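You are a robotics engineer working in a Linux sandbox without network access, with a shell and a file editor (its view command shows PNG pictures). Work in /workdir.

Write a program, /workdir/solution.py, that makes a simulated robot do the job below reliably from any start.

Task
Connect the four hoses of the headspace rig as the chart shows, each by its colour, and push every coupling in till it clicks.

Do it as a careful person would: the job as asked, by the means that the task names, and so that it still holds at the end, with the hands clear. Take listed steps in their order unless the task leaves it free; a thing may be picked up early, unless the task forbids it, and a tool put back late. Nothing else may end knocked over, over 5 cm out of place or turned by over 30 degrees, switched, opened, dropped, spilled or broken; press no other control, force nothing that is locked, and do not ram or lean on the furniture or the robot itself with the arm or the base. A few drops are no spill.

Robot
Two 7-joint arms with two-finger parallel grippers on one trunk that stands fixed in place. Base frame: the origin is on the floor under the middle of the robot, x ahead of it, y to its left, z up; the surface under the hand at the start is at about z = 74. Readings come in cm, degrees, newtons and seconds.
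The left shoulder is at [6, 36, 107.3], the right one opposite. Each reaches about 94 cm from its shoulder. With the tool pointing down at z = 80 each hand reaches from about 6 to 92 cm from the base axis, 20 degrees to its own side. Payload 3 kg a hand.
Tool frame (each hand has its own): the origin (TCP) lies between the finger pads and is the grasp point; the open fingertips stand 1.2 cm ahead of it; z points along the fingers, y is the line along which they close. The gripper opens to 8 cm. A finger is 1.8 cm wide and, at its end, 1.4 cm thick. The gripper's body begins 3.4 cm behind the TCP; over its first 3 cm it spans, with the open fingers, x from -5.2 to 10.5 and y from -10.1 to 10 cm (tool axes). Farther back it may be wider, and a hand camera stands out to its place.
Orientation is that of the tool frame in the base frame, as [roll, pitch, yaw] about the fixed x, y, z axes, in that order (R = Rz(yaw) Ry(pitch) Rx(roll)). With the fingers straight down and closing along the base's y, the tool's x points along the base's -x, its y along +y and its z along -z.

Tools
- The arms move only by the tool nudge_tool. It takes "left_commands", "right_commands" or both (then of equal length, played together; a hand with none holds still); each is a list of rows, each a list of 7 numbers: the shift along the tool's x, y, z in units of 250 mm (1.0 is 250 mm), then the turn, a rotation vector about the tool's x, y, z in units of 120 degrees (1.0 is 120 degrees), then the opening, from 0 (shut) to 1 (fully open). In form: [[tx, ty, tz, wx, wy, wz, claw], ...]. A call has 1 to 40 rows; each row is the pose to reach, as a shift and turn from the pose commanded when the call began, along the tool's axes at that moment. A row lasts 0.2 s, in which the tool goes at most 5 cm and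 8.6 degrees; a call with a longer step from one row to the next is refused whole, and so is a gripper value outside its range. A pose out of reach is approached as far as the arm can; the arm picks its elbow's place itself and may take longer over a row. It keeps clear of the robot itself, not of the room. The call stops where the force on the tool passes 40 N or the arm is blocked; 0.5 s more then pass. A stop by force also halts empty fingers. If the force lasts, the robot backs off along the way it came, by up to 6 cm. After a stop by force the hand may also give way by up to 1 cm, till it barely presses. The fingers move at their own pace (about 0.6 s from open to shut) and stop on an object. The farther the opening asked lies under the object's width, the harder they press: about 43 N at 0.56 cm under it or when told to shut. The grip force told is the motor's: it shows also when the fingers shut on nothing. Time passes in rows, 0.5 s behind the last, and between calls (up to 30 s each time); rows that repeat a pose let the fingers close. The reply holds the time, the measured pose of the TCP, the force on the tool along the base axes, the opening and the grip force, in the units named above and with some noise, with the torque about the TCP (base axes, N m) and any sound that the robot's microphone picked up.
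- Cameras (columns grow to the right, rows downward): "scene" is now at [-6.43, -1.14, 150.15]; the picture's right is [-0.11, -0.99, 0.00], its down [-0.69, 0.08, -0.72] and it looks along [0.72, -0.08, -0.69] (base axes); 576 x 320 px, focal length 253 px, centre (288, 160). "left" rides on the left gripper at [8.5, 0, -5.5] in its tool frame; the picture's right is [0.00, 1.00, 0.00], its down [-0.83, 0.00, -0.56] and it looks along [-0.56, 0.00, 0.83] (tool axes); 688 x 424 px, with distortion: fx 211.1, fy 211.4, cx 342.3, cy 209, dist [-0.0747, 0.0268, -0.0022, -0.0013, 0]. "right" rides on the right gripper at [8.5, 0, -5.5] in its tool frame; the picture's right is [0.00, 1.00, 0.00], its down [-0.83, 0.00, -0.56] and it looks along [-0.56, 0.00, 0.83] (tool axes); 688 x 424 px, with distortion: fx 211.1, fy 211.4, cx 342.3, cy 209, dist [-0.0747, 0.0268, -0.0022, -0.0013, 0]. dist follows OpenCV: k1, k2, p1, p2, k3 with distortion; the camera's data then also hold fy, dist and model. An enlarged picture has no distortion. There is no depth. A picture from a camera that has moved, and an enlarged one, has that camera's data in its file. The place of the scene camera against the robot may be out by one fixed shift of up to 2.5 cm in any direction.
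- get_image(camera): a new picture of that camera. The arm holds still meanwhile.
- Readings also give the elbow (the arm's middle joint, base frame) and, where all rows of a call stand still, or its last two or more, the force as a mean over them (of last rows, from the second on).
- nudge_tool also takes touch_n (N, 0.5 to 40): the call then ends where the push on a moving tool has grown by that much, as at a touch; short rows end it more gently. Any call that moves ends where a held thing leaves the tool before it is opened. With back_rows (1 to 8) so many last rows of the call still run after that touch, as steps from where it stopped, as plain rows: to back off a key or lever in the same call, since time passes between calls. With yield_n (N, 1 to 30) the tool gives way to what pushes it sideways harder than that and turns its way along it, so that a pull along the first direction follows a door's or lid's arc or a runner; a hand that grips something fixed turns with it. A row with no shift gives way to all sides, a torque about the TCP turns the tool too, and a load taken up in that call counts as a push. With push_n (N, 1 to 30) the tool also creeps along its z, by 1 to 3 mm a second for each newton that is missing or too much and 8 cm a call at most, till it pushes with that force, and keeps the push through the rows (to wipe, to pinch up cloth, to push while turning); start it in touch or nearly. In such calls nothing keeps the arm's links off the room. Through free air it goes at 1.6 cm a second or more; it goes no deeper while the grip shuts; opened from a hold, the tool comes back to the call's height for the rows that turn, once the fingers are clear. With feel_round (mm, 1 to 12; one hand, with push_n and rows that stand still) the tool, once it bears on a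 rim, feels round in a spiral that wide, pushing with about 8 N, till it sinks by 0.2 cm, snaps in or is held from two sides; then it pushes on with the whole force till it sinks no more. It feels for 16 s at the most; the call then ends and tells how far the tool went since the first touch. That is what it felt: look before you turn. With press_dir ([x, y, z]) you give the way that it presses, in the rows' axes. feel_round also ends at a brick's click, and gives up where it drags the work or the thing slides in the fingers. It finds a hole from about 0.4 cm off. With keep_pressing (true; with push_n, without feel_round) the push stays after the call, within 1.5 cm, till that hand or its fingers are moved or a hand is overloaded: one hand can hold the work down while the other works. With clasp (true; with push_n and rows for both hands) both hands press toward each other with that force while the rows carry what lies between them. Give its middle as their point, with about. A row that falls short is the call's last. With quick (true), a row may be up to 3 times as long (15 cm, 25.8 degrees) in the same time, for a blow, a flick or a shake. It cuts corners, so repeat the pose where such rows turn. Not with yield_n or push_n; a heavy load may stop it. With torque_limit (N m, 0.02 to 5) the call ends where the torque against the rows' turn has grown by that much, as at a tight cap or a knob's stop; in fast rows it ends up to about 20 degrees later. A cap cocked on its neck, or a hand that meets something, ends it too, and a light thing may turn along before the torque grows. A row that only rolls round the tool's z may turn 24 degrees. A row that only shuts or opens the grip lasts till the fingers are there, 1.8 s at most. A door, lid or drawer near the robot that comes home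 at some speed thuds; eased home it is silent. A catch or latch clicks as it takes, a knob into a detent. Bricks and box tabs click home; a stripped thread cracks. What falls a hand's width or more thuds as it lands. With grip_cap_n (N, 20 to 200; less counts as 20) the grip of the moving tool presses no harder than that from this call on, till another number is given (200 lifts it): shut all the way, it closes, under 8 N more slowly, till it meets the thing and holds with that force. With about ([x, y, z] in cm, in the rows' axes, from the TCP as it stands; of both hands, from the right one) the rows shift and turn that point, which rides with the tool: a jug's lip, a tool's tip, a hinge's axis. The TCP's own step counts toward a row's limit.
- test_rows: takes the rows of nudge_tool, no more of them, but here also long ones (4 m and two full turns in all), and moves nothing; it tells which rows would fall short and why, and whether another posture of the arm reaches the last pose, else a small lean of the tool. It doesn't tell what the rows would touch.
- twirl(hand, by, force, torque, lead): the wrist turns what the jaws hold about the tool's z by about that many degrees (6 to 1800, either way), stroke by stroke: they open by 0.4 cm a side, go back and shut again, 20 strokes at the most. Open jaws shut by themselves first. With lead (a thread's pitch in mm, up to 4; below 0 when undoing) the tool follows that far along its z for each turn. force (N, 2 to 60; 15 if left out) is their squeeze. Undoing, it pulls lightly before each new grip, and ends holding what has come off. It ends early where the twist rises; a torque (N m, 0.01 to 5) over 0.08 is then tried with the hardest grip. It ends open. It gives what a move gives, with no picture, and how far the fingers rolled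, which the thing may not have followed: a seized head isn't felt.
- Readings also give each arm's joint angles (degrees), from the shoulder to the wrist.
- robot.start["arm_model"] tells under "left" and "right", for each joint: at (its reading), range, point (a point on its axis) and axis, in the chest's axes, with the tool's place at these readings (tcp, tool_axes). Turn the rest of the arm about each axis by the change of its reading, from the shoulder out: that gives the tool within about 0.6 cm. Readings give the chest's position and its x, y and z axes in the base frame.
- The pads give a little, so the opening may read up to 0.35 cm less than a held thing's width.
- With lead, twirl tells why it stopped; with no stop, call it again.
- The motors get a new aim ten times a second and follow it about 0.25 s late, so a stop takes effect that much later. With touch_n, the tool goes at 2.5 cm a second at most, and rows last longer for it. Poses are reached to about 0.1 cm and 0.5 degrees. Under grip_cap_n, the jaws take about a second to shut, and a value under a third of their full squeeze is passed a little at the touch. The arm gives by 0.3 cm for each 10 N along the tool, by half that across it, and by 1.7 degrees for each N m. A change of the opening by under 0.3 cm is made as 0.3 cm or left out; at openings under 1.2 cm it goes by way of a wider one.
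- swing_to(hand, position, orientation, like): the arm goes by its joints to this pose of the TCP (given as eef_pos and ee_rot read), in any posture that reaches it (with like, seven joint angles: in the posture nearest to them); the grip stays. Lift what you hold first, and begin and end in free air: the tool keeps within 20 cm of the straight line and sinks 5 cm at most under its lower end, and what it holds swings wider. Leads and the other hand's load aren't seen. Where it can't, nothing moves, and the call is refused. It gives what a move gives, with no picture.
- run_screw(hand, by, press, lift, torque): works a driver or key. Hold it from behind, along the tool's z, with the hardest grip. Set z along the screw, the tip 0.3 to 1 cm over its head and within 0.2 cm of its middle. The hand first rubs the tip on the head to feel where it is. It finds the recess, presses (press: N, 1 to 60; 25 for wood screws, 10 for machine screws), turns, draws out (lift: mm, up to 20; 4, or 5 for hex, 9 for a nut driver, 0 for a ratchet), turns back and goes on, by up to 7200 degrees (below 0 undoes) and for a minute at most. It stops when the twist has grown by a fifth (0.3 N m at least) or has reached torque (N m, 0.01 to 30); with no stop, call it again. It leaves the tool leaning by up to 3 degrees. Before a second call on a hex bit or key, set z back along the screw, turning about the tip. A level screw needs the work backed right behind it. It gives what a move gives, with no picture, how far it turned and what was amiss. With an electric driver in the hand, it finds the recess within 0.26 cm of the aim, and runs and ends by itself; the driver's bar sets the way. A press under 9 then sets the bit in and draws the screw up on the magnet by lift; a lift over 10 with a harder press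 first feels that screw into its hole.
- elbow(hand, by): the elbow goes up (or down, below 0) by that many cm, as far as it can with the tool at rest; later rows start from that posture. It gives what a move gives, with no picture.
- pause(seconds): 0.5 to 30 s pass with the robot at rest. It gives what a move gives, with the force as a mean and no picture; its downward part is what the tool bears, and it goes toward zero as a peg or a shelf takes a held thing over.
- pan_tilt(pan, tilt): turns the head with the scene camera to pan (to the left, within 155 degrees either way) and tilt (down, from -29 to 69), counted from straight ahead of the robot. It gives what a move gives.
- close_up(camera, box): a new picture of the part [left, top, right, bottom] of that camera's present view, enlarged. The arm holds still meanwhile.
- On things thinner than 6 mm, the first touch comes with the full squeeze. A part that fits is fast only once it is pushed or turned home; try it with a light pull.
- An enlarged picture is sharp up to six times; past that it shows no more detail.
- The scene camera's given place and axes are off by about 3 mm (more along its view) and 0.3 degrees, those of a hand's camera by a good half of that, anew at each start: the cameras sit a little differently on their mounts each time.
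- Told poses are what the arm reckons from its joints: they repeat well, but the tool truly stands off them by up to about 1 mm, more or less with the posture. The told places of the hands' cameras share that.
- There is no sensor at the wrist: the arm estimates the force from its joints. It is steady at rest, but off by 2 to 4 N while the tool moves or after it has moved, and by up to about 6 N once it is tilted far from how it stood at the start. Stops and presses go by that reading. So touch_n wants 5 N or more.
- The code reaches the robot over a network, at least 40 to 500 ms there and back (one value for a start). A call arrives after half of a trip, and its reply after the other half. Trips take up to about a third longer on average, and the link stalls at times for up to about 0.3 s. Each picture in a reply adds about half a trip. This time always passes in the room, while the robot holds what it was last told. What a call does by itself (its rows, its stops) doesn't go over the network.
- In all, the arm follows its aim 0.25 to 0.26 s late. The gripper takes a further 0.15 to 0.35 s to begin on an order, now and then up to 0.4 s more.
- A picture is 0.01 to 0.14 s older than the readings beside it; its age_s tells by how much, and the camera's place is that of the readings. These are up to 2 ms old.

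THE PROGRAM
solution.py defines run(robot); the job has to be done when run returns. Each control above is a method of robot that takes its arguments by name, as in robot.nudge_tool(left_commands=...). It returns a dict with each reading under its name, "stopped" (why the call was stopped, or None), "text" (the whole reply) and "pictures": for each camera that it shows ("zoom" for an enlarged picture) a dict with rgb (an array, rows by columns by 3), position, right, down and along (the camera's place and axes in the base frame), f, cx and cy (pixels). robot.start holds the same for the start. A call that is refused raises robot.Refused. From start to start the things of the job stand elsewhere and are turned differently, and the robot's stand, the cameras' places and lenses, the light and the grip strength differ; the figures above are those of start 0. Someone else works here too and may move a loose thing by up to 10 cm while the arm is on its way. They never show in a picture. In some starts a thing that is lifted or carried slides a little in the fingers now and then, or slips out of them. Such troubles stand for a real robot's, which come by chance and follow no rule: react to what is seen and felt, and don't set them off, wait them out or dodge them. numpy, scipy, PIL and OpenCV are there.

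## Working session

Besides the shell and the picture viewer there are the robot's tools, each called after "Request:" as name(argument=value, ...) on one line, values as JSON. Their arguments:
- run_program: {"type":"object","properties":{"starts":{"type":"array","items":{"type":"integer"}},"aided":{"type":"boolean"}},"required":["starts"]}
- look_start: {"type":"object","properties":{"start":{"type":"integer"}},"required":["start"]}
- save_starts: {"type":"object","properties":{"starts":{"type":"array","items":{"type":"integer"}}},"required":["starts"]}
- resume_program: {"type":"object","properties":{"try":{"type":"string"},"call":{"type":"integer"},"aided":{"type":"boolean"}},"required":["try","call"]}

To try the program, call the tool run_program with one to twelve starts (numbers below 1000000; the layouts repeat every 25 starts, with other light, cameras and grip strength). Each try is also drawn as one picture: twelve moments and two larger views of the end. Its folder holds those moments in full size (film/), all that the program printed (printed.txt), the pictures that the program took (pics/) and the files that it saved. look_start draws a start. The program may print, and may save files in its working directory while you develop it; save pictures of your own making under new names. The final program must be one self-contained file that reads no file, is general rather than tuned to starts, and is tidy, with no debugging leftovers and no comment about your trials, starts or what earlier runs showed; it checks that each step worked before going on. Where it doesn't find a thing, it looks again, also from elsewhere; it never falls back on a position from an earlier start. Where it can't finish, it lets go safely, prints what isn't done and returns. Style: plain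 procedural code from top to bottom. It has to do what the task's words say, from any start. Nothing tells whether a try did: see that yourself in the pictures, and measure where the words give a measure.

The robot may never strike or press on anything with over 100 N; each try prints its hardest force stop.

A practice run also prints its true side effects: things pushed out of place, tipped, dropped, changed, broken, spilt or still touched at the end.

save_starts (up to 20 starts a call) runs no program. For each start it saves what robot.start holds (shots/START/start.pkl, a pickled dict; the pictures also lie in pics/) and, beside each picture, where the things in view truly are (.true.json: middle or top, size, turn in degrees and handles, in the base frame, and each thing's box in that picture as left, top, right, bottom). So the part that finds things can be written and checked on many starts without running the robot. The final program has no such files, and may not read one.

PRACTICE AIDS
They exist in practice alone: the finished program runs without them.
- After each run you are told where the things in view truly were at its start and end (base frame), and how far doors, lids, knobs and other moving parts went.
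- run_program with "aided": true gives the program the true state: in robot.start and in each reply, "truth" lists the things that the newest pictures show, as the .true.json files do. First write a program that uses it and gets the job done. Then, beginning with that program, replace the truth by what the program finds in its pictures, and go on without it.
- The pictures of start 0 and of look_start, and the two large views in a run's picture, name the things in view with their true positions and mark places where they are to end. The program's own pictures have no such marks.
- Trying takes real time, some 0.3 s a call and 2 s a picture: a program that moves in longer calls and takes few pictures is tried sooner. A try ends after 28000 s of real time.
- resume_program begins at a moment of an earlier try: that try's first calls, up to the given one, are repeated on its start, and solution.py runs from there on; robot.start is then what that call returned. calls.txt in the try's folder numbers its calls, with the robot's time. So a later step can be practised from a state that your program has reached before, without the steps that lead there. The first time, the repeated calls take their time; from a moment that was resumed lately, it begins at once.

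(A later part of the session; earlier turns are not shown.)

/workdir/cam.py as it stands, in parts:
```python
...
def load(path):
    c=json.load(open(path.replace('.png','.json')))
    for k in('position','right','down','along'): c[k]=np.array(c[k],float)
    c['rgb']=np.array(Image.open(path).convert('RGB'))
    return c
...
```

View /workdir/tmp/m.png

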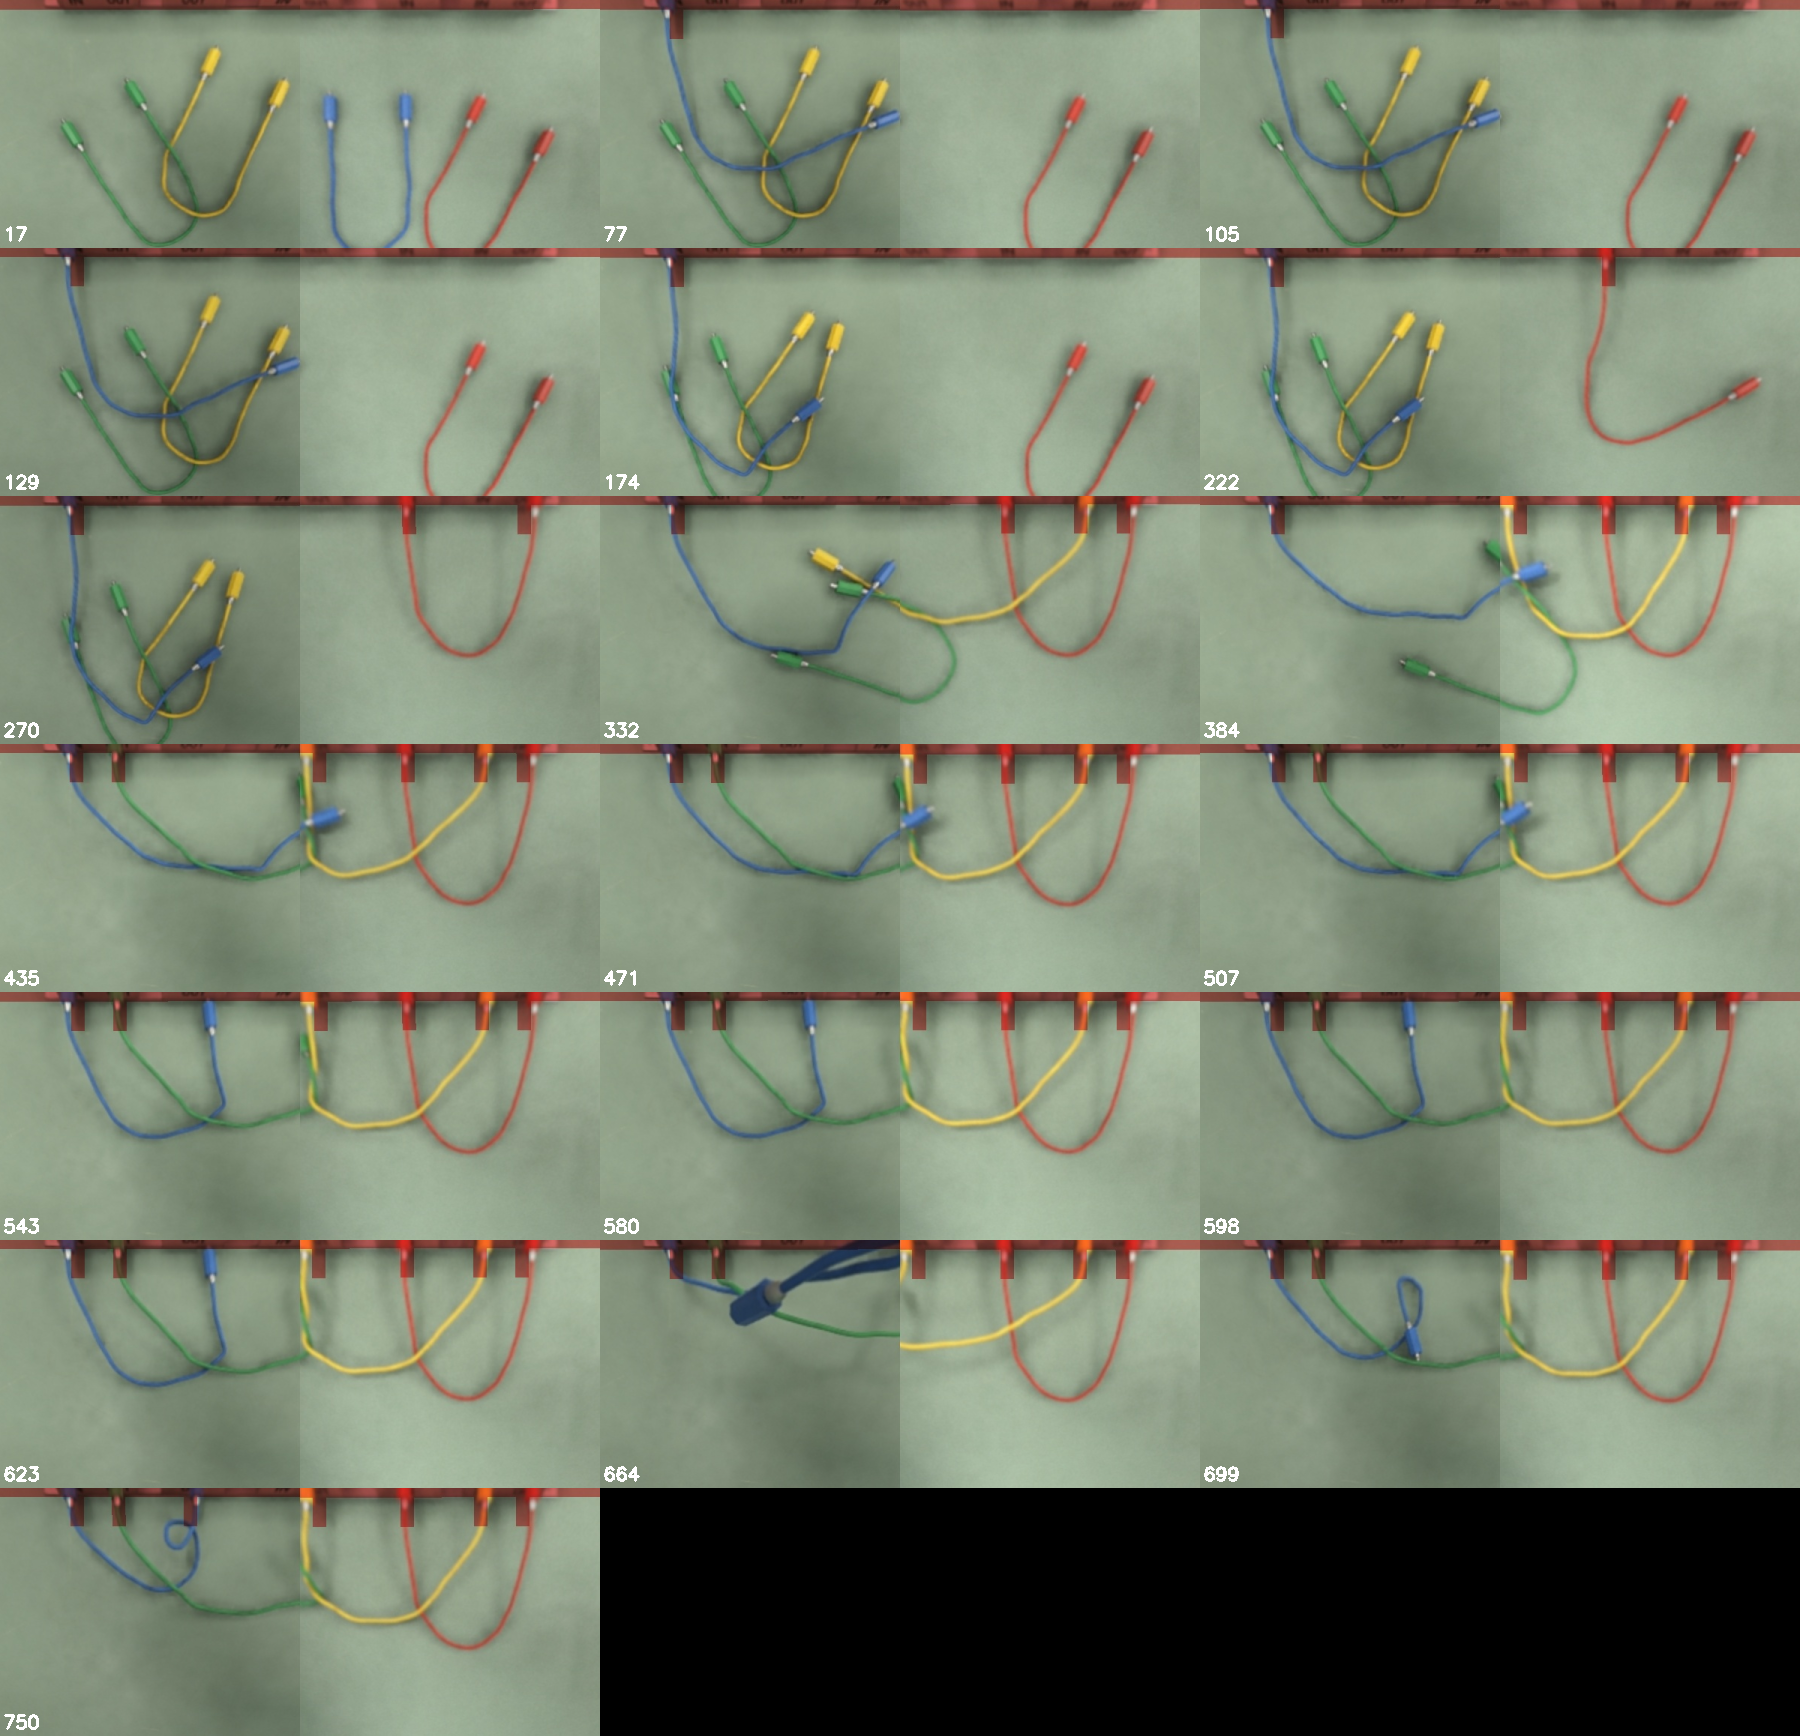

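```bash
cd /workdir && cat > showpk.py <<'EOF'
import sys,pickle,cv2,numpy as np
T=[]
for f in sys.argv[1:]:
    k=0
    if ':' in f: f,k=f.split(':'); k=int(k)
    a=pickle.load(open(f,'rb'))[k]['rgb'][::-1,::-1,::-1].copy()
    cv2.putText(a,f.split('/')[-1][1:14],(3,20),0,0.6,(255,255,255),2); T.append(a)
n=3 if len(T)>4 else 2
while len(T)%n and len(T)>1: T.append(T[0]*0)
cv2.imwrite('tmp/m.png',np.vstack([np.hstack(T[i:i+n]) for i in range(0,len(T),n)]))
EOF
D=runs/015_start32; ls $D/*inspect* | tr '\n' ' '; python3 showpk.py $(ls $D/*survey_left* | head -1) $(ls $D/d02[7]*inspect*) $(ls $D/d033*inspect*) $(ls $D/d04[34]*inspect*) $(ls $D/d054*inspect*) $(ls $D/d075*inspect* | head -1); awk '$1>=77 && $1<=174' $D/log.txt | cut -c1-230 | grep -v seats
```

```text
runs/015_start32/d0023.2_inspect_left.pkl runs/015_start32/d0085.0_inspect_left.pkl runs/015_start32/d0111.2_inspect_left.pkl runs/015_start32/d0135.7_inspect_left.pkl runs/015_start32/d0181.4_inspect_right.pkl runs/015_start32/d0228.6_inspect_right.pkl runs/015_start32/d0277.4_inspect_right.pkl runs/015_start32/d0339.4_inspect_right.pkl runs/015_start32/d0390.0_inspect_left.pkl runs/015_start32/d0440.4_inspect_right.pkl runs/015_start32/d0477.1_inspect_right.pkl runs/015_start32/d0513.1_inspect_right.pkl runs/015_start32/d0549.9_inspect_right.pkl runs/015_start32/d0587.3_inspect_right.pkl runs/015_start32/d0603.7_inspect_right.pkl runs/015_start32/d0629.2_inspect_left.pkl runs/015_start32/d0669.1_inspect_right.pkl runs/015_start32/d0704.5_inspect_left.pkl runs/015_start32/d0756.6_inspect_right.pkl runs/015_start32/d0767.0_inspect_right.pkl runs/015_start32/d0784.4_inspect_right.pkl   77.3 survey r(62,-28,-25)0.9/1.0 g(64,17,32)0.9/1.0 g(59,26,32)0.9/1.0 r(58,-37,-27)0.9/1.0 y(69,7,-25)0.9/1.0 b(61,-3,-65)0.8/1.0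 y(64,-2,-17)0.7/1.0 under ['gb', 'yb', 'gy', 'yg'] seated {0}
  77.3 order ['b2', 'r5', 'r7', 'y6', 'y4', 'g3', 'g1'] [0, 0, 0, 0, 0, 0, 0, 0]
  85.0 inspect blue [ 61.12  -2.71  74.76 -68.37   0.08] 0.98 1.00 [([74.4, 25.3, 78.2], 0.0, 89), ([60.8, -2.4, 74.9], -68.0, 86)]
  85.0 grasp port 2 {'at': [60.6, -1.9, 75.6], 'yaw': -38.4, 'tilt': 22.0, 'opening': 4.3, 'twist': 30, 'hand': 8.4, 'fingers': -0.4, 'score': 0.9, 'back': 1.0, 'along': -68.4}
  89.2 port left 2 [76.49  9.76 78.23] [76.1   9.76 78.34]
  89.2 hand left True
  92.8 above [ 61.14  -2.88  74.75 -70.    -0.7 ] 0.86
  96.5 STOP left stopped in row 8 (left hand): the force on the tool changed by as much as was asked; the commanded pose now lies on the row's line, as far along as the tool got [60.46 -1.96 76.53] aim [60.52 -1.87 75.6 ] F [-1.7 
 105.2 survey g(64,17,32)0.9/1.0 r(62,-28,-27)0.9/1.0 g(59,26,33)0.9/1.0 r(58,-37,-26)0.9/1.0 y(69,7,-23)0.9/1.0 b(61,-3,-72)0.9/1.0 y(65,-2,-31)0.9/1.0 under ['gb', 'yb', 'gy', 'yg'] seated {0}
 105.2 order ['b2', 'r5', 'r7', 'y6', 'y4', 'g3', 'g1'] [0, 0, 1, 0, 0, 0, 0, 0]
 111.2 inspect blue [ 61.18  -2.58  74.76 -68.96   0.1 ] 0.98 1.00 [([74.3, 25.3, 78.2], 0.0, 89), ([60.8, -2.3, 74.9], -70.0, 86)]
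 111.2 grasp port 2 {'at': [60.6, -1.7, 75.6], 'yaw': -39.0, 'tilt': 22.0, 'opening': 4.3, 'twist': 30, 'hand': 8.2, 'fingers': -0.3, 'score': 1.0, 'back': 1.0, 'along': -69.0}
 111.2 hand left True
 115.1 above [ 61.24  -2.8   74.72 -70.88  -0.4 ] 0.86
 119.0 STOP left stopped in row 9 (left hand): the force on the tool changed by as much as was asked; the commanded pose now lies on the row's line, as far along as the tool got [60.62 -1.74 76.46] aim [60.61 -1.73 75.6 ] F [-0.9 
 128.8 survey r(62,-28,-28)0.9/1.0 g(64,17,31)0.9/1.0 g(59,26,32)0.9/1.0 r(58,-37,-27)0.9/1.0 y(69,7,-24)0.9/1.0 y(65,-2,-24)0.9/1.0 b(61,-3,-69)0.9/0.9 under ['gb', 'yb', 'gy', 'yg'] seated {0}
 128.8 order ['b2', 'r5', 'r7', 'y6', 'y4', 'g3', 'g1'] [0, 0, 2, 0, 0, 0, 0, 0]
 135.7 inspect blue [ 61.2   -2.57  74.76 -72.23   0.06] 1.00 1.00 [([74.3, 25.3, 78.2], 0.0, 89), ([60.9, -2.3, 74.9], -70.0, 86)]
 135.7 grasp port 2 None
 135.7 hose grasp left {'at': [56.9, 7.5, 75.3], 'yaw': -65.2, 'tilt': 0.0, 'opening': 2.4, 'twist': 0, 'hand': 8.7, 'fingers': 1.6, 'score': -0.2, 'back': 11.0, 'along': -65.2}
 145.3 grip 0.34 [56.93  7.59 75.33] [-2.   1.1  1.1]
 145.3 draw out 8.0
 149.9 lay aside [51.11  5.32 82.5 ] 0.04688155572056318
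 173.8 survey b(56,8,-57)0.9/1.0 r(62,-28,-26)0.9/1.0 g(63,19,22)0.9/1.0 r(58,-37,-28)0.9/1.0 y(67,8,-42)0.9/1.0 y(65,4,-17)0.9/1.0 under ['gb', 'yb', 'gy', 'yg'] seated {0}
 173.8 order ['b2', 'r5', 'r7', 'y6', 'y4', 'g1'] [0, 0, 3, 0, 0, 0, 0, 0]
```

View /workdir/tmp/m.png

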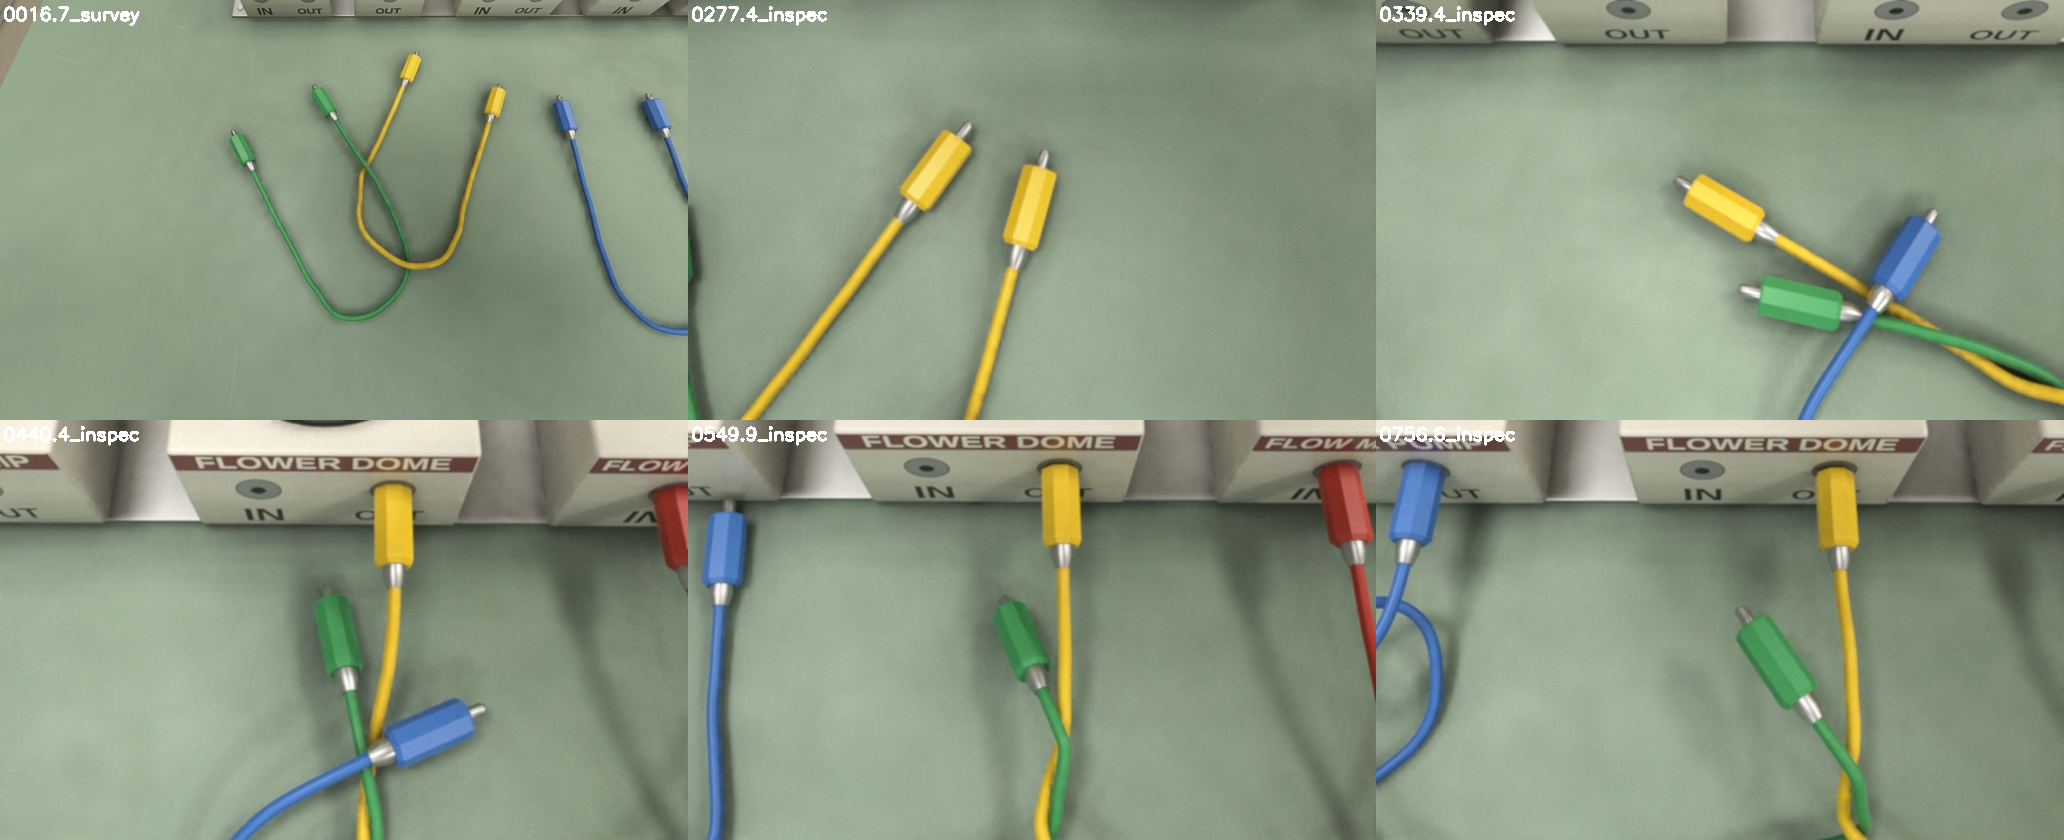

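```bash
cd /workdir && D=runs/015_start32; awk '$1>=434 && $1<=470 || $1>=543 && $1<=600' $D/log.txt | grep -v seats | sed 's/the force on the tool changed by as much as was asked; the commanded pose now lies on the row.s line, as far along as the tool got//' | cut -c1-220; for s in 25 26 28 29 30 31 32 33 34 35 36 37; do echo -n "$s "; grep -m1 survey runs/015_start$s/log.txt | sed 's/.*under//;s/seated.*//'; done
python3 - <<'EOF'
import glob,pickle,cv2,numpy as np
T=[]
for s,h in ((25,'left'),(28,'left'),(29,'right'),(30,'left'),(33,'right'),(34,'left'),(35,'right'),(36,'right'),(37,'left')):
    f=sorted(glob.glob(f'runs/015_start{s}/*survey_{h}.pkl'))[0]
    a=pickle.load(open(f,'rb'))[0]['rgb'][::-1,::-1,::-1][20:400].copy(); cv2.putText(a,str(s),(3,20),0,0.6,(255,255,255),2); T.append(a)
cv2.imwrite('tmp/m.png',np.vstack([np.hstack(T[i:i+3]) for i in range(0,9,3)]))
EOF
```

```text
 434.6 survey b(67,-8,-72)0.9/1.0 g(71,-5,16)0.7/1.0 under ['gb', 'ry', 'bg'] seated {0, 1, 4, 5, 6, 7}
 434.6 order ['b2', 'g3'] [0, 0, 3, 0, 0, 0, 0, 0]
 440.4 inspect green [70.75 -5.15 74.75 12.8  -0.2 ] 0.91 1.00 [([74.4, 19.7, 78.2], 0.0, 89), ([70.6, -5.1, 75.1], 12.0, 77)]
 440.4 grasp port 3 None
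 440.4 hose grasp right {'at': [63.9, -6.7, 75.3], 'yaw': 9.3, 'tilt': 0.0, 'opening': 2.4, 'twist': 0, 'hand': 2.3, 'fingers': -0.3, 'score': -3.6, 'back': 7.0, 'along': 9.3}
 448.3 STOP right stopped in row 9 (right hand):  [64.11 -6.65 75.62] aim [63.92 -6.67 75.3 ] F [0.8 1.4 1.1]
 449.9 grip 0.47 [63.97 -6.64 75.55] [ 0.1  2.4 -1.5]
 449.9 draw out 11.5
 452.3 STOP right stopped in row 4 (right hand):  [63.32 -7.05 76.41] aim [52.67 -8.5  75.96] F [ 3.3  2.1 -0.8]
 452.3 lay aside [49.11 -2.18 82.5 ] 0.04688155572056318
 455.9 STOP right stopped in row 5 (right hand):  [63.42 -7.01 82.33] aim [49.11 -2.18 82.5 ] F [ 4.5  0.3 -3. ]
 543.0 survey b(74,8,9)0.9/1.0 g(70,-6,45)0.8/0.9 under ['ry', 'bg', 'yg'] seated {0, 1, 4, 5, 6, 7}
 543.0 order ['g3', 'b2'] [0, 0, 3, 3, 0, 0, 0, 0]
 549.9 inspect green [69.5  -5.81 74.75 25.02  0.03] 0.89 0.62 [([74.3, 19.6, 78.3], 2.0, 88), ([69.3, -5.8, 75.5], 24.0, 65)]
 549.9 grasp port 3 {'at': [68.3, -6.2, 75.6], 'yaw': 5.0, 'tilt': 22.0, 'opening': 3.8, 'twist': -20, 'hand': 0.5, 'fingers': -0.4, 'score': 0.0, 'back': 1.3, 'along': 25.0}
 554.6 port right 3 [76.19 -1.82 78.19] [76.11 -1.82 78.21]
 554.6 hand right True
 557.4 above [69.76 -5.98 74.78 29.78  1.02] 0.50
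 563.0 grip 1.53 [68.24 -6.23 75.61] [ 1.4  0.6 -0.4]
 563.0 draw out 0.0
 565.6 STOP right stopped in row 3 (right hand):  [68.3  -6.26 79.42] aim [70.46 -1.78 79.1 ] F [-1.8  0.  -2.3]
 565.6 lay aside [60.81 -2.17 82.5 ] 0.04688155572056318
 567.2 STOP right stopped in row 2 (right hand):  [68.34 -6.26 80.19] aim [60.81 -2.17 82.5 ] F [-0.8  0.7 -3. ]
 580.4 survey b(74,7,11)0.9/1.0 g(71,-7,34)0.9/1.0 under ['ry', 'bg', 'yg'] seated {0, 1, 4, 5, 6, 7}
 580.4 order ['g3', 'b2'] [0, 0, 3, 4, 0, 0, 0, 0]
 587.3 inspect green [69.98 -5.36 74.75 20.51  0.08] 0.83 1.00 [([74.3, 19.6, 78.2], 2.0, 90), ([69.3, -5.5, 77.3], 26.0, 72)]
 587.3 grasp port 3 {'at': [68.7, -5.7, 75.6], 'yaw': 0.5, 'tilt': 22.0, 'opening': 3.8, 'twist': -20, 'hand': 0.2, 'fingers': -0.3, 'score': -1.1, 'back': 1.3, 'along': 20.5}
 587.3 hand right True
 591.1 above [69.98 -5.36 74.75 20.51  0.08] 0.00
 597.5 survey b(74,8,2)0.8/1.0 g(71,-7,40)0.9/1.0 under ['ry', 'bg', 'yg'] seated {0, 1, 4, 5, 6, 7}
 597.5 order ['g3', 'b2'] [0, 0, 3, 5, 0, 0, 0, 0]
25  ['yg', 'gy'] 
26  [] 
28  ['by'] 
29  [] 
30  ['by'] 
31  [] 
32  ['yg', 'gy'] 
33  [] 
34  ['by'] 
35  ['rb'] 
36  ['yb'] 
37  ['yb', 'bg'] 
```

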